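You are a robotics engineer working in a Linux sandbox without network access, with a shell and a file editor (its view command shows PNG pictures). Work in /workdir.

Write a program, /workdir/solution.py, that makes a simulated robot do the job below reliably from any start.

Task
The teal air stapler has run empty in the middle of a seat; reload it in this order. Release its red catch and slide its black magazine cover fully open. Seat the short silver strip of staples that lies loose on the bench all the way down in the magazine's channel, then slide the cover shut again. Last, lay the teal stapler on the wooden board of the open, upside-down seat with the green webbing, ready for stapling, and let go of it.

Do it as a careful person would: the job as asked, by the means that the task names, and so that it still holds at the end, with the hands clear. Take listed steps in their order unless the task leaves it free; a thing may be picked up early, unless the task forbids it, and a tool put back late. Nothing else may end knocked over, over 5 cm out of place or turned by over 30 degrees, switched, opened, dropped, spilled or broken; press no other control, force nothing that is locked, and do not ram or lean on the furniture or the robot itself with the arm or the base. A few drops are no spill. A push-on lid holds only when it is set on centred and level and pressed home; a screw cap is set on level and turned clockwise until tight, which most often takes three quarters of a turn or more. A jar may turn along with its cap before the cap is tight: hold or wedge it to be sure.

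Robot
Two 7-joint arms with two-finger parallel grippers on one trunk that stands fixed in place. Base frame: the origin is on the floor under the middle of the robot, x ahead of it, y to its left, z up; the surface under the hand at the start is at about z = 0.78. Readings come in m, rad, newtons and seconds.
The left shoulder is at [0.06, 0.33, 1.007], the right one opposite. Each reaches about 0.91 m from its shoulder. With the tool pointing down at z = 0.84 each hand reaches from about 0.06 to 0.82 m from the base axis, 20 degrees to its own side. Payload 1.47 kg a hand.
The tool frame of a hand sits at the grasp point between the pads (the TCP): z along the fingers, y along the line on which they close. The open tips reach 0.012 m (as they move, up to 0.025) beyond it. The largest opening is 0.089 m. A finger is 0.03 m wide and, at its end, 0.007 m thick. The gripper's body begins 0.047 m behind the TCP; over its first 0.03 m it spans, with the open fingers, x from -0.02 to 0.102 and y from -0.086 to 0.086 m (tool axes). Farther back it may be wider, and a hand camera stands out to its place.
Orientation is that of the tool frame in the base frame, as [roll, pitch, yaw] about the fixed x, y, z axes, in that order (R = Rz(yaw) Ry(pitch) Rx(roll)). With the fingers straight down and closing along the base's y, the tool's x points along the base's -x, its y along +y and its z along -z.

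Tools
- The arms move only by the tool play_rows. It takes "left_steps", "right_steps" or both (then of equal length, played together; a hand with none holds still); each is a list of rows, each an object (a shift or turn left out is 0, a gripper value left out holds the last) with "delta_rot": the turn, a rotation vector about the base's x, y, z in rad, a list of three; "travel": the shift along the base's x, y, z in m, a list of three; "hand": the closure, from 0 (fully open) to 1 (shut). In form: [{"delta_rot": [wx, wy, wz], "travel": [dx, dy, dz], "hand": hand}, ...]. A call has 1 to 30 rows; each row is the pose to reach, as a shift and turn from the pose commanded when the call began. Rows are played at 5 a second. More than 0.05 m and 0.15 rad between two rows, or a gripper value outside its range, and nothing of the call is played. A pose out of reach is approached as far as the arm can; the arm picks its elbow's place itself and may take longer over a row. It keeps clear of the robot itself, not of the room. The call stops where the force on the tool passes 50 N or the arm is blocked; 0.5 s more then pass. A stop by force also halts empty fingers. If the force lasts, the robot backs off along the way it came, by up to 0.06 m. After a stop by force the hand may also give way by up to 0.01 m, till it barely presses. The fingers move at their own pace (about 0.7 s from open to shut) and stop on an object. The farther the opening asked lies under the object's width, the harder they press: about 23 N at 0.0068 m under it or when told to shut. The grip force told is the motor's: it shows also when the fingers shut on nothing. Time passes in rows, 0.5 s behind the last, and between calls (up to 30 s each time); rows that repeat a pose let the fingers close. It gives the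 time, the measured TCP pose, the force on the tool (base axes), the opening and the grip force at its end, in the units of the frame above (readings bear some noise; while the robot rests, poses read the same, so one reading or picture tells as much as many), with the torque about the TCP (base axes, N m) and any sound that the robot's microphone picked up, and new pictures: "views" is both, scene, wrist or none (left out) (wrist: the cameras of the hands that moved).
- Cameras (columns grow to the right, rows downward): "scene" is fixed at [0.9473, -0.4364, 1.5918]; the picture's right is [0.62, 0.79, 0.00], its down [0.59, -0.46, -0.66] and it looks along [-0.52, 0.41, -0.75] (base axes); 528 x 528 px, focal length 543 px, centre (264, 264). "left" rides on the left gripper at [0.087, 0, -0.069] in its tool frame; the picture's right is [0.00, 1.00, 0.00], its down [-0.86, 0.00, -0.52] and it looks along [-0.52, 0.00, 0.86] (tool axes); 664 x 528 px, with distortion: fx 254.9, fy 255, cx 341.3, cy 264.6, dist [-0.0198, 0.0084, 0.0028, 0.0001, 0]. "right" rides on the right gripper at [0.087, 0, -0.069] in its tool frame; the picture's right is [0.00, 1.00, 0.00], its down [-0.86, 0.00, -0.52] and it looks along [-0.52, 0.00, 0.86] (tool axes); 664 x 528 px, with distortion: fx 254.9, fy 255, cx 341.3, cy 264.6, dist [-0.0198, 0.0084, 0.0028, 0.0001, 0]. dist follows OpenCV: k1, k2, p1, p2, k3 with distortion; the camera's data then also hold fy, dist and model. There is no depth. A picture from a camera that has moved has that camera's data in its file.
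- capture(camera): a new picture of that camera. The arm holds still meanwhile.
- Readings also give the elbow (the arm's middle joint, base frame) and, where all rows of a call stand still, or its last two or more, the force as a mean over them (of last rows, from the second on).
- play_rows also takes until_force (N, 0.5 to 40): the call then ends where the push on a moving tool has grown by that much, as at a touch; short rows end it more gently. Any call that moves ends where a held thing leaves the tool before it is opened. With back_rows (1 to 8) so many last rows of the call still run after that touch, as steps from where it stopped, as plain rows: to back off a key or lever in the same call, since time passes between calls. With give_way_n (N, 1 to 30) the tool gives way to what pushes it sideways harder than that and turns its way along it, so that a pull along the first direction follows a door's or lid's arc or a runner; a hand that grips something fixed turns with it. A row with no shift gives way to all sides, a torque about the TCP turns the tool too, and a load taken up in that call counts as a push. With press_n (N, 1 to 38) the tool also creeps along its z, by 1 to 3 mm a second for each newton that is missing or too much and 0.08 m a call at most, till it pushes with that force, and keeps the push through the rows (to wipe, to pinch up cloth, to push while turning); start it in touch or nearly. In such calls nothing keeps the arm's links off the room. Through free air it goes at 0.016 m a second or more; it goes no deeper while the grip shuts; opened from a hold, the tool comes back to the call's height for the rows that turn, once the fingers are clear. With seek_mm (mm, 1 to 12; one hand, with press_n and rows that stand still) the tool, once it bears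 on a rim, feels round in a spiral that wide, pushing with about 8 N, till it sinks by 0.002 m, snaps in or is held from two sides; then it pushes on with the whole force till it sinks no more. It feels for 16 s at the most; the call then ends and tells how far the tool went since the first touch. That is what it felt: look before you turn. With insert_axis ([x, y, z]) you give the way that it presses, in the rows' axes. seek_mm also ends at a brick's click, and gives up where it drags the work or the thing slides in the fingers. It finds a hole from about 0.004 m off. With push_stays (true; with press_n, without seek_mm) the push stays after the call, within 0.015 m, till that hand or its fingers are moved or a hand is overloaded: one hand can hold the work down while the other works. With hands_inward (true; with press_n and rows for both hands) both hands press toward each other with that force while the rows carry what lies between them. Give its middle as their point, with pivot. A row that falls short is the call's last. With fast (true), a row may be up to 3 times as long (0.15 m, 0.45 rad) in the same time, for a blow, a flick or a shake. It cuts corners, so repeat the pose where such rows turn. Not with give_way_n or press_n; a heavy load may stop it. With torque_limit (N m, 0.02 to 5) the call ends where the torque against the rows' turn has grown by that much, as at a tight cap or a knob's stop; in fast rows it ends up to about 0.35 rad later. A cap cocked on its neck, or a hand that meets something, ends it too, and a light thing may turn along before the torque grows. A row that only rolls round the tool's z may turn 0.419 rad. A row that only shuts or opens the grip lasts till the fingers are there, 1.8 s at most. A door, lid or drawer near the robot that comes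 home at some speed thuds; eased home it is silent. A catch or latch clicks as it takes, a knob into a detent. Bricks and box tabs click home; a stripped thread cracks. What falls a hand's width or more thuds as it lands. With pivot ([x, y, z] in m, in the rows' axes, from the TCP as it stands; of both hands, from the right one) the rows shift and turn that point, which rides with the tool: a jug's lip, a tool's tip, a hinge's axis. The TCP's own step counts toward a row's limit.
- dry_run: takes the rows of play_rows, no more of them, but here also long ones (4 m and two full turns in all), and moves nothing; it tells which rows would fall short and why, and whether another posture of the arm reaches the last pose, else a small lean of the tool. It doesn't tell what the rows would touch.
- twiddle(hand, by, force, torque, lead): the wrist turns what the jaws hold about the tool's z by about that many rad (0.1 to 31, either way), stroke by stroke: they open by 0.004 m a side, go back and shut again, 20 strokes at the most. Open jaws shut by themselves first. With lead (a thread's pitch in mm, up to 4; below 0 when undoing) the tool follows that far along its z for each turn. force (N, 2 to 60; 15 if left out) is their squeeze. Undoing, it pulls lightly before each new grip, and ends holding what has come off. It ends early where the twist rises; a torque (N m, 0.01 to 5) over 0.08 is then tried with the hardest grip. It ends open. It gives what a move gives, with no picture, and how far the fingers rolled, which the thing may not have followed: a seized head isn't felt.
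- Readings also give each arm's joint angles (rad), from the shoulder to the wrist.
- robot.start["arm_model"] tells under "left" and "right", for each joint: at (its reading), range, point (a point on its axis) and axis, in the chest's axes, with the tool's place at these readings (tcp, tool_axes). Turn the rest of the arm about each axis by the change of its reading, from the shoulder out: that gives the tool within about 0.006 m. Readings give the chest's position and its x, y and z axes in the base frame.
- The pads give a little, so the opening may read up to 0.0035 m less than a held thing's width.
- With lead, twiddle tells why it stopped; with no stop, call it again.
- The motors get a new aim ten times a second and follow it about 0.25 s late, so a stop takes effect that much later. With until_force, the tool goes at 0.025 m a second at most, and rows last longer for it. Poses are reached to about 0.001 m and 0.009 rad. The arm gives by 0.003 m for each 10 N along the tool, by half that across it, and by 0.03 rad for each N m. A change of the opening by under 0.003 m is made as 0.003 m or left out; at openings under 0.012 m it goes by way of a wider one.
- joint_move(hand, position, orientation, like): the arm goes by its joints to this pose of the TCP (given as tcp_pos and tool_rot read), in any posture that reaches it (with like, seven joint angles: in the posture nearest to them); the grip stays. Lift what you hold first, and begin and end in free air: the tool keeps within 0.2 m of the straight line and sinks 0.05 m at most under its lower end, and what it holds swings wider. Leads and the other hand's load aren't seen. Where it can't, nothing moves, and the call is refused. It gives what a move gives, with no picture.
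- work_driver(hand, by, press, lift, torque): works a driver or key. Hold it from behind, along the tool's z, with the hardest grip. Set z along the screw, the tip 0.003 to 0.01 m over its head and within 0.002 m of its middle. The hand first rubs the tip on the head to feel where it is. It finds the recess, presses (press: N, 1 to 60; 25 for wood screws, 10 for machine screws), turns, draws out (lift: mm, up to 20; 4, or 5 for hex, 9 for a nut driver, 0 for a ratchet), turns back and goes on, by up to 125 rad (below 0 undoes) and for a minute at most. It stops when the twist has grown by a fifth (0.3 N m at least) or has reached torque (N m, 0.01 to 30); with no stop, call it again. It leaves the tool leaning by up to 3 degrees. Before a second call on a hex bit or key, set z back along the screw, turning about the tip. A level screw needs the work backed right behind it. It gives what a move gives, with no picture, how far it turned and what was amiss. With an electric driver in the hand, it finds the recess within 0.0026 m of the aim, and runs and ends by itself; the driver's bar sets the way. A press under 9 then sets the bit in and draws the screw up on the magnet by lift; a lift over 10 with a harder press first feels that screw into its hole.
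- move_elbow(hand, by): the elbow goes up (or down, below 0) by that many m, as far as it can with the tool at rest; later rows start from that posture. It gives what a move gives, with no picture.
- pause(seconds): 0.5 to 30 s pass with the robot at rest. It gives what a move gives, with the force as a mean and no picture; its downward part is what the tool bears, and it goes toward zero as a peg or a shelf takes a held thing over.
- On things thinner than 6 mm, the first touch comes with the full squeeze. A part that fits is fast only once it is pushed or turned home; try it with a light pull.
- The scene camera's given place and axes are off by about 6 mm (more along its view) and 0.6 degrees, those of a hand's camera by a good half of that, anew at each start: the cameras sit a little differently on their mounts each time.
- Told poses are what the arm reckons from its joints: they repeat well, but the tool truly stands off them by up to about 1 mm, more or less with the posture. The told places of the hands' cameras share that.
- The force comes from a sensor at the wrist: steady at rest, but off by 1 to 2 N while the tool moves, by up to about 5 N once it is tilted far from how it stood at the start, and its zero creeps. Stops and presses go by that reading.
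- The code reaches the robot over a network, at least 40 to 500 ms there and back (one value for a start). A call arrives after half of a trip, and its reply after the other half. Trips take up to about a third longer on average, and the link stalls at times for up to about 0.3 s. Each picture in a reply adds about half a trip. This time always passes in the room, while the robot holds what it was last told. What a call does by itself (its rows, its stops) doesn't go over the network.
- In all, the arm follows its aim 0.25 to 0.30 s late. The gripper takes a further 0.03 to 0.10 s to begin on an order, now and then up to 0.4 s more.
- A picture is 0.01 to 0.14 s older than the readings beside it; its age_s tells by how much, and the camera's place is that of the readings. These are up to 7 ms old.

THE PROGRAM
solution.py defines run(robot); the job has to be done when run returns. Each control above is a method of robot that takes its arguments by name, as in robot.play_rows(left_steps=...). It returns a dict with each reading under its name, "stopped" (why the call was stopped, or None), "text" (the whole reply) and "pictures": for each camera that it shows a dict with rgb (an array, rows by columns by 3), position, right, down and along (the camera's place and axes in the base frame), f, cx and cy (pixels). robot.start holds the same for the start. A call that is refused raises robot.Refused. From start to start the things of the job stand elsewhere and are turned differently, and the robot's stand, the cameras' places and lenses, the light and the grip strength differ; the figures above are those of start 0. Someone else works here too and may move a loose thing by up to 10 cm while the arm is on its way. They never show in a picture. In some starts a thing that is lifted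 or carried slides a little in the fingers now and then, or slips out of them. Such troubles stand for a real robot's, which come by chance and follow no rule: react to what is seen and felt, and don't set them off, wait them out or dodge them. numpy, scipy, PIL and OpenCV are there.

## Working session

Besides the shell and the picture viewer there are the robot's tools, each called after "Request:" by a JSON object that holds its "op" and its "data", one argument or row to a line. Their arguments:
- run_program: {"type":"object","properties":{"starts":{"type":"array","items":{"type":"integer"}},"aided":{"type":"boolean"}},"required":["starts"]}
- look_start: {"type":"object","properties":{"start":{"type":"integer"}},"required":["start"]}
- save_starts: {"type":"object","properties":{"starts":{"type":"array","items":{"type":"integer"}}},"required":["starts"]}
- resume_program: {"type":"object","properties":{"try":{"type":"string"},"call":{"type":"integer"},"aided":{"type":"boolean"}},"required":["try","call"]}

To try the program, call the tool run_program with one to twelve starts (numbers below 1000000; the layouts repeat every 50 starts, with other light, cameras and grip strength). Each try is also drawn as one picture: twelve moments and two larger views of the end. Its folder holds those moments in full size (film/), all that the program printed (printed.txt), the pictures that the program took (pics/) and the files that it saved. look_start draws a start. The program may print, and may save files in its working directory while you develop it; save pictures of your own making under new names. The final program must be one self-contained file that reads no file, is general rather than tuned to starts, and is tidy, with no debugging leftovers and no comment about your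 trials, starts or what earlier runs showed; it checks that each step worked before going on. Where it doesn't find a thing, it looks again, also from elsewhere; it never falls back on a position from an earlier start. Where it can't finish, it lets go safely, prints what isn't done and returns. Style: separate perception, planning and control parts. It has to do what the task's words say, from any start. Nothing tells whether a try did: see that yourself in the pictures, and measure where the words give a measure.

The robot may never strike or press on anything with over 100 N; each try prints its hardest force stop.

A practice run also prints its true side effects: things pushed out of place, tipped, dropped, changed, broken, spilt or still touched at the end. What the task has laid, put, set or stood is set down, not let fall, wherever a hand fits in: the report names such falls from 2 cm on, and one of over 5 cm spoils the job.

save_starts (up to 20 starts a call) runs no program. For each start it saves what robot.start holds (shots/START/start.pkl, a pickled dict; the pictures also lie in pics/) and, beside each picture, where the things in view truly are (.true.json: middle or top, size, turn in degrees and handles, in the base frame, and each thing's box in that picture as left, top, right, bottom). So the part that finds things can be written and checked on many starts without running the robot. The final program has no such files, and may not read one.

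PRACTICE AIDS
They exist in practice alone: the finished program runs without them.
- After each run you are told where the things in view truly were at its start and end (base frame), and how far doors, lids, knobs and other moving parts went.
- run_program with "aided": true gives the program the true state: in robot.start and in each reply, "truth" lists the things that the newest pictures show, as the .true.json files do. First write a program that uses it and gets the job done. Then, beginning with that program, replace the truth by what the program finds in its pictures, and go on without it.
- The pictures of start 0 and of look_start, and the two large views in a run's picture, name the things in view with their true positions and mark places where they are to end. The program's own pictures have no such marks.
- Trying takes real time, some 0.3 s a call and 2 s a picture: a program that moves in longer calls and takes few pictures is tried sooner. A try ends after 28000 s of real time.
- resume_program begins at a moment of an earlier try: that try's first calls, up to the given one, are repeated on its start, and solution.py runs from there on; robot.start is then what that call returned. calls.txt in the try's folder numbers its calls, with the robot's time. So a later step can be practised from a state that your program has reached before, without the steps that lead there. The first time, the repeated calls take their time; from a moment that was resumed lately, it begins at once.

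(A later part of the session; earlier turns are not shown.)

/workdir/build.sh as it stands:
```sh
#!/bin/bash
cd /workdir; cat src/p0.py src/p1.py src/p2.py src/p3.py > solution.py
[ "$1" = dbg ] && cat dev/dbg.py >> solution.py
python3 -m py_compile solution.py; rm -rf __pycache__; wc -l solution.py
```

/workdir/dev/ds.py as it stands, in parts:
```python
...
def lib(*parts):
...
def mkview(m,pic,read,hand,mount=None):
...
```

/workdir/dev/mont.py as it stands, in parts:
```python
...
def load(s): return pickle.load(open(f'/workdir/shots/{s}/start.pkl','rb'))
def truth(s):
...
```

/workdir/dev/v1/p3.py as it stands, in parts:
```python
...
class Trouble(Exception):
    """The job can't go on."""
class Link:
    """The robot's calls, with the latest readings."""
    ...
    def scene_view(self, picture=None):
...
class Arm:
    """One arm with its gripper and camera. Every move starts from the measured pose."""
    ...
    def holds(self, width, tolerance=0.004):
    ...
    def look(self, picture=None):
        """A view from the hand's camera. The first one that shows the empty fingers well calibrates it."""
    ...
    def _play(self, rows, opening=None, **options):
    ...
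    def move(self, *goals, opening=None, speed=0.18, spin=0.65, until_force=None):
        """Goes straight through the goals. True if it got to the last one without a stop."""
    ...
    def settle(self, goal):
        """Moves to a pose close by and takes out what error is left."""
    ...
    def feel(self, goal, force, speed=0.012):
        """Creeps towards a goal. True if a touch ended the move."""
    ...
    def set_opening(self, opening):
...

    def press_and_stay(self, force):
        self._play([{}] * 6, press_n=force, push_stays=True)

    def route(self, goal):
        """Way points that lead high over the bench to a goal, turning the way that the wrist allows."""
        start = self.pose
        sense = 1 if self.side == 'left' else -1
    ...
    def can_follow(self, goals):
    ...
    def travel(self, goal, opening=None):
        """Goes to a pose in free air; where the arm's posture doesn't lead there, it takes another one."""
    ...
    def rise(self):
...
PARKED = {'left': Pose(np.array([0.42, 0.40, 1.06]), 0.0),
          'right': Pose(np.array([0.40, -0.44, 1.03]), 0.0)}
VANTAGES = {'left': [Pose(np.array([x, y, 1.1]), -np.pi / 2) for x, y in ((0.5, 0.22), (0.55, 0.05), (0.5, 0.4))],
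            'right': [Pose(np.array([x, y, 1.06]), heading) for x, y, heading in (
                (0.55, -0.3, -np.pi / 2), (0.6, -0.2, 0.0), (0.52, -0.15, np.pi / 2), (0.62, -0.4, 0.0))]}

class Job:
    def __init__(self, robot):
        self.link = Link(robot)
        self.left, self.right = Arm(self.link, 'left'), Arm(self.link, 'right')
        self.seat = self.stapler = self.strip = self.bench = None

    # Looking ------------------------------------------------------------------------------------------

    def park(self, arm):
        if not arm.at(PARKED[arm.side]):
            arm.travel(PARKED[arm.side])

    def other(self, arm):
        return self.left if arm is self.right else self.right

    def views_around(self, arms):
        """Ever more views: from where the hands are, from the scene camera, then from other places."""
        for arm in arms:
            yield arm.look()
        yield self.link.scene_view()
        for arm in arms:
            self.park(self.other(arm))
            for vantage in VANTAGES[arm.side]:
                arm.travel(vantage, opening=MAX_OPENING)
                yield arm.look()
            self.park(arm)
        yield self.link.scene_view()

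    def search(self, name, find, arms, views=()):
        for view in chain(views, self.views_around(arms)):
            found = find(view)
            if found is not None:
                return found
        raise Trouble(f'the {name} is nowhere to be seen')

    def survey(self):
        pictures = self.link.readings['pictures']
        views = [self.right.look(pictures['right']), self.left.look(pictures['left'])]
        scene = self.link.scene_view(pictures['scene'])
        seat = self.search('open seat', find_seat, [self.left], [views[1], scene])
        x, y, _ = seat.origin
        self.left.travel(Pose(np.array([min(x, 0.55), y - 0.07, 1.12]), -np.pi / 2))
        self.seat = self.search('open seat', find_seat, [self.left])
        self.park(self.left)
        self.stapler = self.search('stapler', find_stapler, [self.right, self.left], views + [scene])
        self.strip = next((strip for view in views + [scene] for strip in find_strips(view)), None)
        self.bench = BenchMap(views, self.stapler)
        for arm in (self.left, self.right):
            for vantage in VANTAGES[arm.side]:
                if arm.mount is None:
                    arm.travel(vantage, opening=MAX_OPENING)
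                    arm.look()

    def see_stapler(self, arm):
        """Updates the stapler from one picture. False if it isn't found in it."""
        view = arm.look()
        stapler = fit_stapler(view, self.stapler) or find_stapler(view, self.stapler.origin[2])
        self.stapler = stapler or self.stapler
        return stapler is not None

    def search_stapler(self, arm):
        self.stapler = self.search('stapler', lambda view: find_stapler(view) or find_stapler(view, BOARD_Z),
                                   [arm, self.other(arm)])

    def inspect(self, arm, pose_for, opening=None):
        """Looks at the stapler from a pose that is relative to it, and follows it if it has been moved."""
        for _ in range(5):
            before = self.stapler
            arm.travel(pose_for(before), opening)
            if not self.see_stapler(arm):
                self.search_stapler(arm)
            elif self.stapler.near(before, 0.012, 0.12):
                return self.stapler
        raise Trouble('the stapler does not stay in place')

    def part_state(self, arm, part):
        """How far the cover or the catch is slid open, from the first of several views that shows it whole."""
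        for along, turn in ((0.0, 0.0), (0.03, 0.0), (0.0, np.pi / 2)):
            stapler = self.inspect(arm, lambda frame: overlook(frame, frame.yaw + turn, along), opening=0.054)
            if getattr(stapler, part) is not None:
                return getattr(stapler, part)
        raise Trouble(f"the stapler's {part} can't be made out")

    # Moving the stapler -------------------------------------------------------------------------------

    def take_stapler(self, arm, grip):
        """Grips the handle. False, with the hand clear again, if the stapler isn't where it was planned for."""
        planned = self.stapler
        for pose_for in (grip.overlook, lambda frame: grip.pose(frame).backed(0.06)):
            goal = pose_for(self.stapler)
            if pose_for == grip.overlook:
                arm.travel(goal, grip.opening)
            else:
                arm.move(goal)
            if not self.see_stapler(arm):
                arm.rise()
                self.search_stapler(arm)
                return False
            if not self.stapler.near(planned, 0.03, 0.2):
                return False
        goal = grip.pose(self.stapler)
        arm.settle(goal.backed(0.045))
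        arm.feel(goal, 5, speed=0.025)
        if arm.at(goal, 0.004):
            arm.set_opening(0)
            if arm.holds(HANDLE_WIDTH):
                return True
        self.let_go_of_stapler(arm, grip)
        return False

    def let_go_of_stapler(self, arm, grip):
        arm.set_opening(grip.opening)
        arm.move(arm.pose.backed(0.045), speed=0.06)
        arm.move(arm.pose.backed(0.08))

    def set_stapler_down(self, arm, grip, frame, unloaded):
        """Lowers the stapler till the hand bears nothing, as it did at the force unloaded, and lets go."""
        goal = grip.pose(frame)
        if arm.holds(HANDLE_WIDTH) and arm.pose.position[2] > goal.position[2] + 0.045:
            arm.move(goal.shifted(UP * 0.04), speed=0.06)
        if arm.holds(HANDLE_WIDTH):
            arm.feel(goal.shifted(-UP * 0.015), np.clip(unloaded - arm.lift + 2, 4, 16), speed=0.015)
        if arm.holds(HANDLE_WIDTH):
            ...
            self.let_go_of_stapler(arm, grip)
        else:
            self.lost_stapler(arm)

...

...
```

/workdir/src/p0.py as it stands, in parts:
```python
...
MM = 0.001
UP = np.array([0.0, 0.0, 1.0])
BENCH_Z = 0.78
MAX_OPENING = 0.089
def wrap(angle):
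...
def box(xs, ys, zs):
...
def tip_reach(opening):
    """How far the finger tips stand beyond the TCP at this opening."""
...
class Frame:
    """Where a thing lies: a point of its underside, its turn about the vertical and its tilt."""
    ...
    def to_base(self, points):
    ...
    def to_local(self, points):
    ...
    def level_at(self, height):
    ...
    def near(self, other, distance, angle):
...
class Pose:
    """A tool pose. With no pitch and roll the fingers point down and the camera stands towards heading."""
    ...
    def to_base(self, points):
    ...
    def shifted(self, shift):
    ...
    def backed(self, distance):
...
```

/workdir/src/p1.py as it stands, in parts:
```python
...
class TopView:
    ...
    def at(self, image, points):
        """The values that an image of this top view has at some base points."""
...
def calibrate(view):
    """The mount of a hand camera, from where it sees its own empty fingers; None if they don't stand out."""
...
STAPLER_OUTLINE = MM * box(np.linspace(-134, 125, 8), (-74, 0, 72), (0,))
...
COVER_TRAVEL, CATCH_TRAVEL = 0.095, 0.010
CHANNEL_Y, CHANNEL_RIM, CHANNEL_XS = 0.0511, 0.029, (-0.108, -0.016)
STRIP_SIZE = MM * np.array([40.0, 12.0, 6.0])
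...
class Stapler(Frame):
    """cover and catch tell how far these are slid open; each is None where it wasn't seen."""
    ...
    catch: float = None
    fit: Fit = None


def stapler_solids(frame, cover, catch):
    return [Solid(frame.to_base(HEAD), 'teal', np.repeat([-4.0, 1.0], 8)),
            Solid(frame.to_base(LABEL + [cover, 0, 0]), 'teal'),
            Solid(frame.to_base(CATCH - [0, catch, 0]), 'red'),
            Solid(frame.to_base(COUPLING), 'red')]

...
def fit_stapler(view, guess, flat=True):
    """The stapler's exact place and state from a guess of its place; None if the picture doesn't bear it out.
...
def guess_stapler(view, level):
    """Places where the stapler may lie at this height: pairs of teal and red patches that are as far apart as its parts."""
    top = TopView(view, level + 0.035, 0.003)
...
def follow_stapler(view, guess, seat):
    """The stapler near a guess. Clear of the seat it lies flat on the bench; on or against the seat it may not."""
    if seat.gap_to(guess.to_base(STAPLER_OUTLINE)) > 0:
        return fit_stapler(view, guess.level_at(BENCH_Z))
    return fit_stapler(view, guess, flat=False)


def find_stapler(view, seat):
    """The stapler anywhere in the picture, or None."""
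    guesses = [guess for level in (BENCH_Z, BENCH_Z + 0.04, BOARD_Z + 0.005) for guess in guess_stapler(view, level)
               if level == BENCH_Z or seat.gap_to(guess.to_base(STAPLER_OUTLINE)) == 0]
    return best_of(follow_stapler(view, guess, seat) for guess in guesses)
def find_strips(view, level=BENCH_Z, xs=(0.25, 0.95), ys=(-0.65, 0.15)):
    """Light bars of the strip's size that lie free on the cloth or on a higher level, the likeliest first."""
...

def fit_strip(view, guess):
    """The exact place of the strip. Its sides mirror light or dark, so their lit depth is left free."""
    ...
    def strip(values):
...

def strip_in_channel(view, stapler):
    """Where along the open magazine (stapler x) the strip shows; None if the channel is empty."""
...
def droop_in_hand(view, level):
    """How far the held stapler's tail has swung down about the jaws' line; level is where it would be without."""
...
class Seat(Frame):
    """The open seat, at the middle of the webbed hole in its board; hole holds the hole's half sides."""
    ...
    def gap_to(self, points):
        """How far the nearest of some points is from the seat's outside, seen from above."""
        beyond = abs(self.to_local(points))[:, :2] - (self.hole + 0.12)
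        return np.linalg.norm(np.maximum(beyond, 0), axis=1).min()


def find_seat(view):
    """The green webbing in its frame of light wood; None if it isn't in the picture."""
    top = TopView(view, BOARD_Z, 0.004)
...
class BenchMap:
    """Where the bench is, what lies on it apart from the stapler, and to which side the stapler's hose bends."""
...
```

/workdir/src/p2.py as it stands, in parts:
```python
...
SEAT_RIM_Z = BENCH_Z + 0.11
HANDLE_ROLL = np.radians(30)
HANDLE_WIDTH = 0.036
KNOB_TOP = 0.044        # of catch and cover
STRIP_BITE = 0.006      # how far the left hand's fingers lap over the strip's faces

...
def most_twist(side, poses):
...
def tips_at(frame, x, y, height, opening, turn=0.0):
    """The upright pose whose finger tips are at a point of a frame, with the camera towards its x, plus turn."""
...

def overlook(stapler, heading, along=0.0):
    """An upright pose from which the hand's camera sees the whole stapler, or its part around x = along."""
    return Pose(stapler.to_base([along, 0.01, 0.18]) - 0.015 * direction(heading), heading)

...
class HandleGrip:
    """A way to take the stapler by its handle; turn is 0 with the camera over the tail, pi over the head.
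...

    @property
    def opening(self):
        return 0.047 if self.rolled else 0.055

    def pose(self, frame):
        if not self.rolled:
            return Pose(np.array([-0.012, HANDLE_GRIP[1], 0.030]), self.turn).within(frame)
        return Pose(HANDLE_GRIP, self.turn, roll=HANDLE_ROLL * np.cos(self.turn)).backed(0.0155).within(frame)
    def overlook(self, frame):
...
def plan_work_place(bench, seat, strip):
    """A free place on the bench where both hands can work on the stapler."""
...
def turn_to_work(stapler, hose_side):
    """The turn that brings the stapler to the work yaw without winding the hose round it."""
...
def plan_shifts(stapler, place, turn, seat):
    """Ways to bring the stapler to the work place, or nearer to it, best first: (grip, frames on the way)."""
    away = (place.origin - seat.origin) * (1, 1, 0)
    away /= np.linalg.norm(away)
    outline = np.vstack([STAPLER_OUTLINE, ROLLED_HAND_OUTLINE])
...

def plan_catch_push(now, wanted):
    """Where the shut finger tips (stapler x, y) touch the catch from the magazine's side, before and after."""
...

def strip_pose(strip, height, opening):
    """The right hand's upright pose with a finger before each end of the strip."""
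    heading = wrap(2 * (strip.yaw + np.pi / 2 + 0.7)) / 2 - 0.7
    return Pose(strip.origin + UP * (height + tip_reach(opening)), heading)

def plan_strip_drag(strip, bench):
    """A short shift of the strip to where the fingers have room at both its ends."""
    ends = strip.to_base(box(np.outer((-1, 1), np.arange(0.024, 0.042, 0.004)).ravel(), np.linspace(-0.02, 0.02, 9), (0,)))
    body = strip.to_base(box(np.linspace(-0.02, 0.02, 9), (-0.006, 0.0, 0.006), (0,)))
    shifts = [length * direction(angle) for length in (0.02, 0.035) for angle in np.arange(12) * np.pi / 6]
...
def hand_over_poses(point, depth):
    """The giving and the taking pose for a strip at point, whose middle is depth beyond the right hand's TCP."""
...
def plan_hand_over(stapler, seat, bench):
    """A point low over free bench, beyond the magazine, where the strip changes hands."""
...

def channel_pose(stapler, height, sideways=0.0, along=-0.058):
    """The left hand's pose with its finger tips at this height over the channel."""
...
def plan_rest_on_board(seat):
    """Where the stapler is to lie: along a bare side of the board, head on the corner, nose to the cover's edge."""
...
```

```bash
cd /workdir && python3 - <<'EOF'
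import re
def sub(path, old, new, count=1):
    s=open(path).read()
    assert s.count(old)>=1, (path, old)
    assert count!=1 or s.count(old)==1, ('ambiguous', path, old)
    open(path,'w').write(s.replace(old,new))

# ---------------- p1
sub('src/p1.py','''    """Places where the stapler may lie at this height: pairs of teal and red patches that are as far apart as its parts."""''',
 '''    """Where the stapler may lie at this height, from teal and red patches as far apart as its parts."""''')
sub('src/p1.py','''def fit_strip(view, guess):''','''def find_strips_on(view, stapler):
    """Like find_strips, for a strip that lies on top of the open magazine."""
    x, y, _ = middle = stapler.to_base([np.mean(CHANNEL_XS), CHANNEL_Y, CHANNEL_RIM])
    return [strip for strip in find_strips(view, middle[2], (x - 0.11, x + 0.11), (y - 0.11, y + 0.11))
            if (abs(stapler.to_local(strip.origin) - stapler.to_local(middle))[:2] < (0.05, 0.018)).all()]


def fit_strip(view, guess):''')
# ---------------- p2
sub('src/p2.py','''    ends = strip.to_base(box(np.outer((-1, 1), np.arange(0.024, 0.042, 0.004)).ravel(), np.linspace(-0.02, 0.02, 9), (0,)))
''','''    beyond = np.arange(0.024, 0.042, 0.004)
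    ends = strip.to_base(box(np.r_[-beyond, beyond], np.linspace(-0.02, 0.02, 9), (0,)))
''')
sub('src/p2.py','''def strip_pose(strip, height, opening):
    """The right hand's upright pose with a finger before each end of the strip."""
    heading = wrap(2 * (strip.yaw + np.pi / 2 + 0.7)) / 2 - 0.7
''','''def strip_pose(strip, height, opening=STRIP_OPENING, turn=0.0):
    """The right hand's upright pose over the strip; without a turn, a finger stands before each of its ends."""
    heading = wrap(2 * (strip.yaw + turn + np.pi / 2 + 0.7)) / 2 - 0.7
''')
sub('src/p2.py','''STRIP_BITE = 0.006      # how far''','''STRIP_OPENING = 0.054   # of the right hand around the strip's ends
STRIP_BITE = 0.006      # how far''')

s=open('src/p3.py').read()
head=s[:s.index('class Job:')]
head=head.replace('''    def press_and_stay(self, force):
        self._play([{}] * 6, press_n=force, push_stays=True)
''','''    def press_and_stay(self, force):
        self._play([{}] * 6, press_n=force, push_stays=True)

    def press_and_slide(self, force, shift):
        self._play([{'travel': (share * shift).tolist()} for share in np.linspace(-0.5, 1, 16).clip(0)], press_n=force)
''')
head=head.replace('''    @property
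    def lift(self):''','''    @property
    def tip_z(self):
        """The height of an upright hand's finger tips."""
        return self.pose.position[2] - tip_reach(self.opening)

    @property
    def lift(self):''')
job='''class Job:
    def __init__(self, robot):
        self.link = Link(robot)
        self.left, self.right = Arm(self.link, 'left'), Arm(self.link, 'right')
        self.seat = self.stapler = self.strip = self.bench = self.place = None

    # Looking ------------------------------------------------------------------------------------------

    def park(self, arm):
        if not arm.at(PARKED[arm.side]):
            arm.travel(PARKED[arm.side])

    def other(self, arm):
        return self.left if arm is self.right else self.right

    def views_around(self, arms):
        """Ever more views: from where the hands are, from the scene camera, then from other places."""
        for arm in arms:
            yield arm.look()
        yield self.link.scene_view()
        for arm in arms:
            self.park(self.other(arm))
            for vantage in VANTAGES[arm.side]:
                arm.travel(vantage)
                yield arm.look()
            self.park(arm)
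        yield self.link.scene_view()

    def search(self, name, find, arms, views=()):
        for view in chain(views, self.views_around(arms)):
            found = find(view)
            if found is not None:
                return found
        raise Trouble(f'the {name} is nowhere to be seen')

    def measure_seat(self):
        x, y, _ = self.seat.origin
        self.left.travel(Pose(np.array([min(x, 0.55), y - 0.07, 1.12]), -np.pi / 2), opening=MAX_OPENING)
        self.seat = self.search('open seat', find_seat, [self.left])

    def search_stapler(self, arm, views=()):
        self.stapler = self.search('stapler', lambda view: find_stapler(view, self.seat), [arm, self.other(arm)], views)

    def survey(self):
        pictures = self.link.readings['pictures']
        views = [self.right.look(pictures['right']), self.left.look(pictures['left'])]
        scene = self.link.scene_view(pictures['scene'])
        self.seat = self.search('open seat', find_seat, [self.left], [views[1], scene])
        self.measure_seat()
        self.park(self.left)
        self.search_stapler(self.right, views + [scene])
        self.strip = next((strip for view in views + [scene] for strip in find_strips(view)), None)
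        self.bench = BenchMap(views, self.stapler)
        self.place = plan_work_place(self.bench, self.seat, self.strip)
        for arm in (self.left, self.right):
            for vantage in VANTAGES[arm.side]:
                if arm.mount is None:
                    self.park(self.other(arm))
                    arm.travel(vantage)
                    arm.look()

    def see_stapler(self, arm):
        """Updates the stapler from one picture. False if it isn't found in it."""
        view = arm.look()
        stapler = follow_stapler(view, self.stapler, self.seat) or find_stapler(view, self.seat)
        self.stapler = stapler or self.stapler
        return stapler is not None

    def inspect(self, arm, pose_for, opening=None):
        """Looks at the stapler from a pose that is relative to it, and follows it if it has been moved."""
        for _ in range(5):
            before = self.stapler
            self.park(self.other(arm))
            arm.travel(pose_for(before), opening)
            if not self.see_stapler(arm):
                self.search_stapler(arm)
            elif self.stapler.near(before, 0.012, 0.12):
                return self.stapler
        raise Trouble('the stapler does not stay in place')

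    def part_state(self, part):
        """How far the cover or the catch is slid open, from the first of several views that shows it whole."""
        for along, turn in ((0.0, 0.0), (0.03, 0.0), (0.0, np.pi / 2)):
            stapler = self.inspect(self.right, lambda frame: overlook(frame, turn, along), opening=0.054)
            if getattr(stapler, part) is not None:
                return getattr(stapler, part)
        raise Trouble(f"the stapler's {part} can't be made out")

    # Moving the stapler -------------------------------------------------------------------------------

    def take_stapler(self, arm, grip):
        """Grips the handle. False, with the hand clear again, if the stapler isn't where it was planned for."""
        planned = self.stapler
        self.park(self.other(arm))
        for pose_for in (grip.overlook, lambda frame: grip.pose(frame).backed(0.06)):
            go = arm.travel if pose_for == grip.overlook else arm.move
            go(pose_for(self.stapler), opening=grip.opening)
            if not self.see_stapler(arm):
                arm.rise()
                self.search_stapler(arm)
                return False
            if not self.stapler.near(planned, 0.03, 0.2):
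                return False
        goal = grip.pose(self.stapler)
        arm.settle(goal.backed(0.045))
        arm.feel(goal, 5, speed=0.025)
        if arm.at(goal, 0.004):
            arm.set_opening(0)
            if arm.holds(HANDLE_WIDTH):
                return True
        self.let_go_of_stapler(arm, grip)
        return False

    def let_go_of_stapler(self, arm, grip):
        arm.set_opening(grip.opening)
        arm.move(arm.pose.backed(0.045), speed=0.06)
        arm.move(arm.pose.backed(0.08))

    def set_stapler_down(self, arm, grip, level, unloaded):
        """Lowers the stapler till the hand bears no more than at the force unloaded. False if it has slipped out."""
        frame = grip.frame(arm.pose).level_at(level)
        goal = grip.pose(frame)
        if arm.holds(HANDLE_WIDTH) and arm.pose.position[2] > goal.position[2] + 0.045:
            arm.move(goal.shifted(UP * 0.04), speed=0.06)
        if arm.holds(HANDLE_WIDTH):
            arm.feel(goal.shifted(-UP * 0.015), np.clip(unloaded - arm.lift + 2, 4, 16), speed=0.015)
        if arm.holds(HANDLE_WIDTH):
            self.stapler = Stapler(frame.origin, frame.yaw)
            self.let_go_of_stapler(arm, grip)
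            return True
        print('The stapler slipped out of the hand.')
        arm.move(arm.pose.backed(0.05), speed=0.08)
        arm.rise()
        arm.set_opening(MAX_OPENING)
        self.search_stapler(arm)
        return False

    def shift_stapler(self, grip, route):
        """The right hand carries the stapler just over the bench through the frames of a route."""
        arm = self.right
        if not self.take_stapler(arm, grip):
            return
        unloaded, height = arm.lift, UP * (0.04 if grip.rolled else 0.008)
        arm.move(arm.pose.shifted(height), speed=0.04)
        if arm.holds(HANDLE_WIDTH):
            arm.move(*[grip.pose(frame).shifted(height) for frame in route], speed=0.09, spin=0.55)
        self.set_stapler_down(arm, grip, BENCH_Z, unloaded)

    def at_work_place(self):
        return self.stapler.near(self.place, 0.02, 0.15)

    def bring_to_work_place(self):
        arm = self.right
        for _ in range(8):
            if self.at_work_place():
                self.inspect(arm, overlook, opening=0.054)
            if self.at_work_place():
                return
            turn = turn_to_work(self.stapler, self.bench.hose_side)
            for grip, route in plan_shifts(self.stapler, self.place, turn, self.seat):
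                way = arm.route(grip.overlook(self.stapler)) + [grip.pose(frame) for frame in [self.stapler] + route]
                if arm.can_follow(way):
                    self.shift_stapler(grip, route)
                    break
            else:
                self.lift_stapler_to(self.place)
        raise Trouble("the stapler couldn't be brought to a place to work on it")

    def lift_stapler_to(self, goal):
        """The left hand lifts the stapler as high as the seat's rim needs. True if it was then set down at the goal."""
        arm = self.left
        grip = plan_lift_grip(self.stapler, goal)
        if not self.take_stapler(arm, grip):
            return False
        unloaded, (over_start, over_goal) = arm.lift, plan_lift(self.stapler, goal, self.seat)
        arm.move(arm.pose.shifted(UP * 0.04), speed=0.04)
        if arm.holds(HANDLE_WIDTH):
            arm.move(grip.pose(over_start), speed=0.08)
        arrived = (arm.holds(HANDLE_WIDTH) and droop_in_hand(arm.look(), grip.frame(arm.pose)) < MOST_DROOP
                   and arm.move(grip.pose(over_goal), speed=0.12, spin=0.4))
        if not arrived and arm.holds(HANDLE_WIDTH):
            arm.move(grip.pose(self.place.level_at(over_goal.origin[2])), speed=0.1, spin=0.4)
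        return self.set_stapler_down(arm, grip, goal.origin[2] if arrived else BENCH_Z, unloaded) and arrived

    # Catch and cover ----------------------------------------------------------------------------------

    def steady_stapler(self):
        """The left hand presses on the stapler's head, so that it stays put while the right hand works."""
        def on_head(height):
            return tips_at(self.stapler, -0.103, 0.012, height, 0, np.pi)

        self.right.travel(overlook(self.stapler, along=0.13))
        self.left.travel(on_head(0.065), opening=0)
        if not self.left.feel(on_head(0.038), 3) or not self.left.at(on_head(0.046), 0.006):
            self.left.rise()
            return False
        self.left.press_and_stay(18)
        return True

    def push_knob(self, start, end):
        """Shut finger tips go down beside a knob and ease it against its stop; start and end are where they touch."""
        arm, onward = self.right, (end - start) / np.linalg.norm(end - start)

        def pose(point, beyond, height):
            return tips_at(self.stapler, *(point + beyond * onward), height, 0)

        arm.travel(pose(start, -0.005, 0.052), opening=0)
        touched = arm.feel(pose(start, -0.005, 0.028), 3)
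        height = arm.tip_z - BENCH_Z + 0.002
        if touched and height < KNOB_TOP - 0.003:
            arm.move(pose(start, -0.005, height))
            if not arm.feel(pose(end, -0.004, height), 10, speed=0.025):
                arm.feel(pose(end, 0.007, height), 5, speed=0.003)
            arm.move(pose(self.stapler.to_local(arm.pose.position)[:2], -0.008, height + 0.003), speed=0.03)
        arm.move(arm.pose.shifted(UP * 0.025), speed=0.08)

    def work_part(self, part, wanted, plan_push):
        """Pushes the cover or the catch of the steadied stapler till the camera shows it where it is wanted."""
        for _ in range(7):
            state = self.part_state(part)
            if not self.at_work_place():
                self.bring_to_work_place()
            elif abs(state - wanted) < 0.0012:
                return
            elif part == 'cover' and self.part_state('catch') < 0.7 * CATCH_TRAVEL:
                self.release_catch()
            elif self.steady_stapler():
                self.push_knob(*plan_push(state, wanted))
                self.left.move(self.left.pose.shifted(UP * 0.02), speed=0.05)
        raise Trouble(f"the stapler's {part} stays {state / MM:.0f} mm open")

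    def release_catch(self):
        self.work_part('catch', CATCH_TRAVEL, plan_catch_push)

    def open_cover(self):
        self.work_part('cover', COVER_TRAVEL, plan_cover_push)

    def shut_cover(self):
        self.work_part('cover', 0.0, plan_cover_push)

    # The strip ----------------------------------------------------------------------------------------

    def close_in_on_strip(self):
        """Brings the open right hand down over the strip, looking again at each stage."""
        arm, refuted = self.right, []

        def find(view):
            return next((strip for strip in find_strips(view) + find_strips_on(view, self.stapler)
                         if not any(strip.near(other, 0.015, np.inf) for other in refuted)), None)

        def still_there():
            guess, self.strip = self.strip, follow_strip(arm.look(), self.strip)
            if self.strip is None:
                refuted.append(guess)
            return self.strip is not None and self.strip.near(guess, 0.02, np.inf)

        for _ in range(6):
            self.strip = self.strip or self.search('strip', find, [arm, self.left])
            self.park(self.left)
            arm.travel(strip_pose(self.strip, 0.11), opening=STRIP_OPENING)
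            if still_there():
                arm.travel(strip_pose(self.strip, 0.055))
                arm.feel(strip_pose(self.strip, 0.023), 3, speed=0.025)
                if still_there():
                    return
        raise Trouble("the strip can't be made out from close by")

    def pick_strip(self):
        """Takes the strip by its ends. Gives how far its middle lies beyond the TCP, or None after a miss."""
        arm = self.right
        self.close_in_on_strip()
        arm.settle(strip_pose(self.strip, arm.tip_z - self.strip.origin[2] + 0.002))
        touched = arm.feel(strip_pose(self.strip, -0.006), 3, speed=0.008)
        floor = arm.tip_z
        if touched and floor > self.strip.origin[2] + 0.003:
            self.drag_strip()
            return None
        arm.move(arm.pose.shifted(UP * 0.0025))
        arm.set_opening(0)
        depth = arm.pose.position[2] - floor - STRIP_SIZE[2] / 2
        if arm.holds(STRIP_SIZE[0], 0.003):
            arm.move(arm.pose.shifted(UP * 0.04), speed=0.05)
            if arm.holds(STRIP_SIZE[0], 0.003):
                return depth
        arm.set_opening(STRIP_OPENING)
        arm.rise()
        return None

    def drag_strip(self):
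        """Draws the strip under the shut finger tips to where there is room to take it."""
        arm = self.right
        arm.move(strip_pose(self.strip, 0.11))
        shift = plan_strip_drag(self.strip, BenchMap([arm.look()], self.stapler))
        arm.travel(strip_pose(self.strip, 0.055, 0, np.pi / 2), opening=0)
        if arm.feel(strip_pose(self.strip, 0.0, 0, np.pi / 2), 3) and arm.tip_z < self.strip.origin[2] + 0.015:
            arm.press_and_slide(4, shift)
        arm.rise()
        arm.set_opening(STRIP_OPENING)

    def hand_over(self, depth):
        """Passes the strip from the right hand to the left. True if the left then holds it by its wide faces."""
        giver, taker = hand_over_poses(plan_hand_over(self.stapler, self.seat, self.bench), depth)
        self.right.move(*plan_strip_carry(self.right.pose, giver, self.stapler), speed=0.1)
        if self.right.holds(STRIP_SIZE[0], 0.003):
            self.right.settle(giver)
            self.left.travel(taker.backed(0.05), opening=0.024)
            self.left.settle(taker.backed(0.025))
            self.left.feel(taker, 3, speed=0.02)
            if self.left.at(taker, 0.003) and self.right.holds(STRIP_SIZE[0], 0.003):
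                self.left.set_opening(0)
            if self.left.holds(STRIP_SIZE[2], 0.0025) or self.left.holds(STRIP_SIZE[1], 0.0025):
                self.right.set_opening(STRIP_OPENING)
                self.right.move(giver.backed(0.06), speed=0.06)
                self.park(self.right)
                if self.left.holds(STRIP_SIZE[2], 0.0025):
                    return True
                self.put_strip_back(self.left)
                return False
            self.left.set_opening(0.024)
            self.left.move(taker.backed(0.06), speed=0.06)
            self.park(self.left)
        self.put_strip_back(self.right)
        return False

    def put_strip_back(self, arm):
        """Lays down what the hand may still hold of the strip, right below, and lifts the hand away."""
        if arm.opening > 0.003:
            upright = Pose(arm.pose.to_base([0, 0, 0.022]) + UP * 0.022, arm.pose.heading)
            arm.move(upright, speed=0.08)
            arm.feel(replace(upright, position=np.r_[upright.position[:2], BENCH_Z + 0.018]), 3)
            arm.set_opening(arm.opening + 0.014)
        arm.rise()

    def lower_into_channel(self):
        """Lowers the strip into the channel till the finger tips are just above its rim, and lets go."""
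        arm = self.left
        arm.move(channel_pose(self.stapler, CHANNEL_RIM + 0.043), speed=0.1)
        for sideways in (0.0, 0.0, 0.0012, -0.0012, 0.0024, -0.0024):
            before = self.stapler
            arm.move(channel_pose(before, CHANNEL_RIM + 0.028), speed=0.05)
            if not arm.holds(STRIP_SIZE[2], 0.0025):
                return
            if not self.see_stapler(arm) or not self.stapler.near(before, 0.012, 0.12):
                self.open_cover()
                self.park(self.right)
                arm.travel(channel_pose(self.stapler, CHANNEL_RIM + 0.028))
                self.see_stapler(arm)
            bottom = channel_pose(self.stapler, CHANNEL_RIM + 0.0005, sideways)
            arm.settle(channel_pose(self.stapler, CHANNEL_RIM + 0.013, sideways))
            arm.feel(bottom, 6, speed=0.006)
            if arm.at(bottom, 0.0025):
                arm.set_opening(0.014)
                arm.move(arm.pose.shifted(UP * 0.02), speed=0.04)
                return
        raise Trouble("the strip doesn't go into the channel")

    def strip_is_seated(self):
        """Looks for the strip in the channel, presses on it, and feels that it stands no higher than the rim."""
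        arm = self.left
        arm.move(channel_pose(self.stapler, CHANNEL_RIM + 0.06, along=-0.075), opening=0.03)
        view = arm.look()
        self.stapler = follow_stapler(view, self.stapler, self.seat) or self.stapler
        along = strip_in_channel(view, self.stapler)
        if along is None:
            return False
        along = np.clip(along, -0.065, -0.035)
        arm.move(channel_pose(self.stapler, CHANNEL_RIM + 0.015, along=along), opening=0, speed=0.06)
        arm.feel(channel_pose(self.stapler, CHANNEL_RIM - 0.005, along=along), 6, speed=0.008)
        height = arm.tip_z - BENCH_Z
        arm.move(arm.pose.shifted(UP * 0.03), speed=0.06)
        return height < CHANNEL_RIM + 0.002

    def load_strip(self):
        self.right.mount = self.stapler.fit.mount
        for _ in range(7):
            depth = self.pick_strip()
            if depth is not None and self.hand_over(depth):
                self.lower_into_channel()
                if self.strip_is_seated():
                    return
            print('The strip is not in the channel yet; looking for it again.')
            self.strip = None
            self.open_cover()
        raise Trouble("the strip couldn't be brought into the channel")

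    # Onto the seat ------------------------------------------------------------------------------------

    def lay_on_board(self):
        self.park(self.right)
        self.measure_seat()
        rest = plan_rest_on_board(self.seat)
        for _ in range(6):
            laid = self.lift_stapler_to(rest)
            if not self.seat.touches(self.stapler):
                self.shut_cover()
                continue
            stapler = self.inspect(self.left, plan_lift_grip(self.stapler, rest).overlook)
            if (stapler.cover or 0) > 0.003:
                self.lift_stapler_to(self.place)
                self.shut_cover()
            elif laid and stapler.rests_at(rest):
                self.park(self.left)
                return
        raise Trouble("the stapler couldn't be laid on the board")

    def give_up(self):
        """Sets down whatever is held, right where it is, and lifts both hands clear."""
        for arm in (self.left, self.right):
            try:
                if arm.opening > 0.003 and arm.holds(arm.opening):
                    arm.feel(arm.pose.shifted(UP * (BENCH_Z + 0.015 - arm.pose.position[2])), 12, speed=0.02)
                    arm.set_opening(arm.opening + 0.011)
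                arm.move(arm.pose.backed(0.05), speed=0.06)
                arm.rise()
            except Trouble as trouble:
                print(f'The {arm.side} hand could not be withdrawn: {trouble}.')


def run(robot):
    job = Job(robot)
    steps = [('find the things', job.survey),
             ('put the stapler where both hands reach it', job.bring_to_work_place),
             ('release the catch', job.release_catch),
             ('open the cover', job.open_cover),
             ('seat the strip', job.load_strip),
             ('shut the cover', job.shut_cover),
             ('lay the stapler on the board', job.lay_on_board)]
    for index, (name, step) in enumerate(steps):
        try:
            step()
        except (Trouble, ArithmeticError, ValueError, IndexError, cv2.error) as trouble:
            job.give_up()
            print(f'Stopped: {trouble}. Not done: {"; ".join(name for name, _ in steps[index:])}.')
            return
        print(f'Done: {name}.')
'''
open('src/p3.py','w').write(head+job)

# ---------------- helpers in p1 / p2
sub('src/p1.py','''def strip_in_channel(view, stapler):''','''def follow_strip(view, guess):
    """The exact place of the strip near a guess, or None."""
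    x, y, level = guess.origin
    strips = find_strips(view, level, (x - 0.17, x + 0.17), (y - 0.17, y + 0.17))
    if level != BENCH_Z:
        strips = [strip for strip in strips if strip.near(guess, 0.02, np.inf)]
    return next(filter(None, (fit_strip(view, strip) for strip in strips)), None)


def strip_in_channel(view, stapler):''')
sub('src/p1.py','''    fit: Fit = None

''','''    fit: Fit = None

    def rests_at(self, frame):
        """Whether it lies level at the height of a frame, and about at its place."""
        return (self.near(frame, 0.03, 0.25) and abs(self.origin[2] - frame.origin[2]) < 0.012
                and np.hypot(self.pitch, self.roll) < 0.12)

''')
sub('src/p1.py','''        return np.linalg.norm(np.maximum(beyond, 0), axis=1).min()
''','''        return np.linalg.norm(np.maximum(beyond, 0), axis=1).min()

    def touches(self, stapler):
        return self.gap_to(stapler.to_base(STAPLER_OUTLINE)) == 0
''')
sub('src/p1.py','''    if seat.gap_to(guess.to_base(STAPLER_OUTLINE)) > 0:
        return fit_stapler(view, guess.level_at(BENCH_Z))
    return fit_stapler(view, guess, flat=False)
''','''    if seat.touches(guess):
        return fit_stapler(view, guess, flat=False)
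    return fit_stapler(view, guess.level_at(BENCH_Z))
''')
sub('src/p1.py','''               if level == BENCH_Z or seat.gap_to(guess.to_base(STAPLER_OUTLINE)) == 0]''','''               if level == BENCH_Z or seat.touches(guess)]''')
sub('src/p2.py','''def overlook(stapler, heading, along=0.0):
    """An upright pose from which the hand's camera sees the whole stapler, or its part around x = along."""
''','''def overlook(stapler, turn=0.0, along=0.0):
    """An upright pose from which the hand's camera sees the whole stapler, or its part around x = along."""
    heading = stapler.yaw + turn
''')
sub('src/p2.py','''def plan_catch_push(now, wanted):''','''def plan_lift_grip(stapler, goal):
    """The left hand's grip that takes the stapler to a goal with the least twist of the wrist."""
    return min((HandleGrip(turn) for turn in (0.0, np.pi)),
               key=lambda grip: most_twist('left', [grip.pose(stapler), grip.pose(goal)]))


def plan_lift(stapler, goal, seat):
    """The two frames, clear above the seat's rim, between which the stapler is carried to a goal.

    From the bench it rises away from the near edge, so that it can't fall on the floor if it slips.
    """
    height = SEAT_RIM_Z + 0.04
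    inward = 0.0 if seat.touches(stapler) else np.clip(seat.origin[0] - stapler.origin[0], 0, 0.06)
    return Frame(np.r_[stapler.origin[:2] + (inward, 0), height], stapler.yaw), goal.level_at(height)


def plan_catch_push(now, wanted):''')
sub('src/p2.py','''def channel_pose(''','''def plan_strip_carry(start, giver, stapler):
    """The right hand's way to the hand-over: straight, or higher where that would lead over the stapler."""
    line = stapler.to_local(np.linspace(start.position, giver.position, 20))
    if ((abs(line[:, 0] - 0.02) < 0.2) & (abs(line[:, 1]) < 0.11)).any():
        return [pose.shifted(UP * (BENCH_Z + 0.1 - pose.position[2])) for pose in (start, giver)] + [giver]
    return [giver]


def channel_pose(''')
sub('src/p2.py','''HANDLE_WIDTH = 0.036
''','''HANDLE_WIDTH = 0.036
MOST_DROOP = np.radians(20)    # of the lifted stapler, if it is to clear the seat's rim
''')
EOF
./build.sh dbg; awk 'length>120{print FILENAME": "FNR": "length}' src/p?.py
cat > dev/t4.py <<'EOF'
from ds import *; from mont import load,truth
import time
m=lib('p0','p1','p2'); np.set_printoptions(linewidth=200,suppress=True,precision=1)
def err(f,t,key='centre',mod=360):
    if f is None: return '   ---   '
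    d=(f.origin-t[key])[:2]*1000; return '%4.1f/%4.1f'%(np.linalg.norm(d),(np.degrees(f.yaw)-t['yaw']+mod/2)%mod-mod/2)
t0=time.time()
for s in range(30):
    st=load(s); T=truth(s); o=[]
    sh=np.array(T['board of the open seat']['top'])-[0.524,0.308,0.85]; strip={'centre':sh+[0.61,-0.34,0.783],'yaw':-28}
    seat=m.Seat(sh+[0.522,0.306,0.85],np.radians(59.7),hole=np.array([0.121,0.1065]),padded=(0,))
    tf=m.Frame(np.array(T['air stapler']['centre']),np.radians(T['air stapler']['yaw']))
    for cam in ('left','right','scene'):
        v=mkview(m,st['pictures'][cam],st,cam); c=''
        if cam!='scene':
            mt=m.calibrate(v); c='c' if mt else 'NOCAL'
            v=mkview(m,st['pictures'][cam],st,cam,mt)
        a=m.find_stapler(v,seat); ss=m.find_strips(v); se=m.find_seat(v)
        o.append('%s st %s %s sp%d se%d'%(c,err(a,T['air stapler']),'z%3.0f t%2.0f'%((a.origin[2]-0.78)*1000,np.degrees(np.hypot(a.pitch,a.roll))) if a else '        ',len(ss),se is not None))
    print('%2d gap %3.0f'%(s,1000*seat.gap_to(tf.to_base(m.STAPLER_OUTLINE))),' | '.join(o))
print(time.time()-t0)
EOF
cd dev && python3 t4.py
```

```text
1473 solution.py
 0 gap  68 c st  1.9/-0.9 z -0 t 0 sp1 se1 | c st  0.8/-0.7 z -0 t 0 sp1 se0 |  st  0.9/-0.3 z  0 t 0 sp1 se1
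 1 gap  55 c st  1.5/-0.1 z -0 t 0 sp1 se1 | c st    ---             sp1 se0 |  st  7.6/ 1.1 z -0 t 0 sp1 se1
 2 gap 211 c st  0.8/-0.2 z -0 t 0 sp1 se1 | c st  1.0/-0.4 z -0 t 0 sp1 se0 |  st 23.4/-1.0 z  0 t 0 sp1 se1
 3 gap  26 c st    ---             sp1 se1 | c st  0.4/-0.4 z  0 t 0 sp1 se1 |  st  9.8/-0.5 z -0 t 0 sp1 se1
 4 gap 120 c st  0.4/ 0.1 z -0 t 0 sp1 se1 | c st  0.7/ 0.1 z -0 t 0 sp2 se0 |  st  1.9/ 0.1 z  0 t 0 sp1 se1
 5 gap 230 c st  2.4/ 0.0 z  0 t 0 sp1 se1 | c st  1.2/-0.1 z -0 t 0 sp1 se0 |  st 13.2/-0.6 z  0 t 0 sp1 se1
 6 gap  75 c st  2.2/-0.8 z -0 t 0 sp1 se1 | c st  0.1/-0.3 z -0 t 0 sp1 se0 |  st 11.3/-0.3 z -0 t 0 sp1 se1
 7 gap 186 c st  3.4/ 0.4 z  0 t 0 sp1 se1 | c st  3.7/ 0.5 z  0 t 0 sp1 se0 |  st  6.1/ 0.8 z  0 t 0 sp1 se1
 8 gap 114 c st  0.2/ 0.3 z -0 t 0 sp1 se1 | c st  2.2/ 0.5 z -0 t 0 sp1 se0 |  st 11.2/-1.0 z  0 t 0 sp1 se1
 9 gap 252 c st  0.9/-0.2 z  0 t 0 sp1 se1 | c st  0.9/-0.0 z -0 t 0 sp1 se0 |  st 15.0/-0.2 z  0 t 0 sp1 se1
10 gap  77 c st  0.2/-0.0 z -0 t 0 sp1 se1 | c st  1.1/ 0.1 z -0 t 0 sp1 se0 |  st    ---             sp1 se1
11 gap 209 c st  0.7/-0.2 z -0 t 0 sp1 se1 | c st  2.0/-0.2 z  0 t 0 sp1 se0 |  st 10.0/-0.5 z  0 t 0 sp1 se1
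12 gap 168 c st  1.3/ 0.6 z -0 t 0 sp1 se1 | c st  1.9/ 0.4 z -0 t 0 sp1 se0 |  st 17.2/ 0.1 z -0 t 0 sp1 se1
13 gap  72 c st    ---             sp1 se1 | c st  0.8/-0.0 z -0 t 0 sp1 se0 |  st  1.0/-0.1 z  0 t 0 sp1 se1
14 gap  43 c st    ---             sp1 se1 | c st  2.0/-0.4 z -0 t 0 sp1 se0 |  st    ---             sp1 se1
15 gap 158 c st  2.6/-0.4 z  0 t 0 sp1 se1 | c st  1.1/-0.3 z -0 t 0 sp1 se0 |  st    ---             sp0 se1
16 gap 230 c st  1.0/ 0.4 z -0 t 0 sp1 se1 | c st  0.7/ 0.3 z -0 t 0 sp1 se0 |  st  8.9/ 0.3 z  0 t 0 sp1 se1
17 gap 149 c st    ---             sp1 se1 | c st  1.6/-0.0 z -0 t 0 sp2 se0 |  st    ---             sp1 se1
18 gap 147 c st  2.0/-0.0 z -0 t 0 sp1 se1 | c st    ---             sp1 se0 |  st  9.6/ 0.3 z  0 t 0 sp0 se1
19 gap  55 c st  0.7/-0.1 z -0 t 0 sp1 se1 | c st  0.9/-0.1 z -0 t 0 sp1 se0 |  st  7.9/-0.6 z  0 t 0 sp1 se1
20 gap 202 c st  0.7/-0.4 z -0 t 0 sp1 se1 | c st  0.7/ 0.2 z -0 t 0 sp1 se0 |  st  9.1/ 0.2 z -0 t 0 sp1 se1
21 gap 212 c st  2.1/ 0.0 z -0 t 0 sp1 se1 | c st  1.2/-0.1 z -0 t 0 sp1 se0 |  st  9.7/-0.8 z  0 t 0 sp1 se1
22 gap 136 c st  3.0/-0.1 z  0 t 0 sp1 se1 | c st  1.0/ 0.6 z  0 t 0 sp1 se0 |  st    ---             sp0 se1
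23 gap 149 c st    ---             sp1 se1 | c st  0.5/-0.1 z -0 t 0 sp2 se0 |  st 15.5/ 0.0 z  0 t 0 sp1 se1
24 gap 191 c st  1.7/ 0.2 z  0 t 0 sp1 se1 | NOCAL st  5.1/ 0.3 z  0 t 0 sp1 se0 |  st    ---             sp1 se1
25 gap 171 c st  0.8/ 0.6 z  0 t 0 sp1 se1 | c st  0.6/ 0.4 z -0 t 0 sp1 se0 |  st  3.8/-0.1 z  0 t 0 sp1 se1
26 gap 164 c st  1.8/ 0.7 z  0 t 0 sp1 se1 | c st  1.0/ 0.6 z -0 t 0 sp1 se0 |  st  9.7/ 1.0 z  0 t 0 sp1 se1
27 gap  64 c st  0.5/ 0.1 z -0 t 0 sp1 se1 | c st  1.7/ 0.4 z -0 t 0 sp1 se1 |  st 14.8/ 0.3 z  0 t 0 sp1 se1
28 gap 192 c st  0.4/ 0.1 z -0 t 0 sp1 se1 | c st  0.3/ 0.3 z -0 t 0 sp1 se0 |  st 10.9/ 0.4 z  0 t 0 sp1 se1
29 gap 197 c st  1.9/ 0.5 z  0 t 0 sp1 se1 | c st  2.0/ 0.4 z -0 t 0 sp1 se0 |  st  2.1/ 0.9 z -0 t 0 sp1 se1
20.257956504821777
```

```bash
cd /workdir && python3 - <<'EOF'
def sub(path, old, new):
    s=open(path).read()
    assert s.count(old)==1, (path, old, s.count(old))
    open(path,'w').write(s.replace(old,new))
sub('src/p2.py','''    away = (place.origin - seat.origin) * (1, 1, 0)
''','''    if not stapler.rests_at(stapler.level_at(BENCH_Z)):
        return []
    away = (place.origin - seat.origin) * (1, 1, 0)
''')
EOF
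./build.sh dbg
```

```text
1475 solution.py
```

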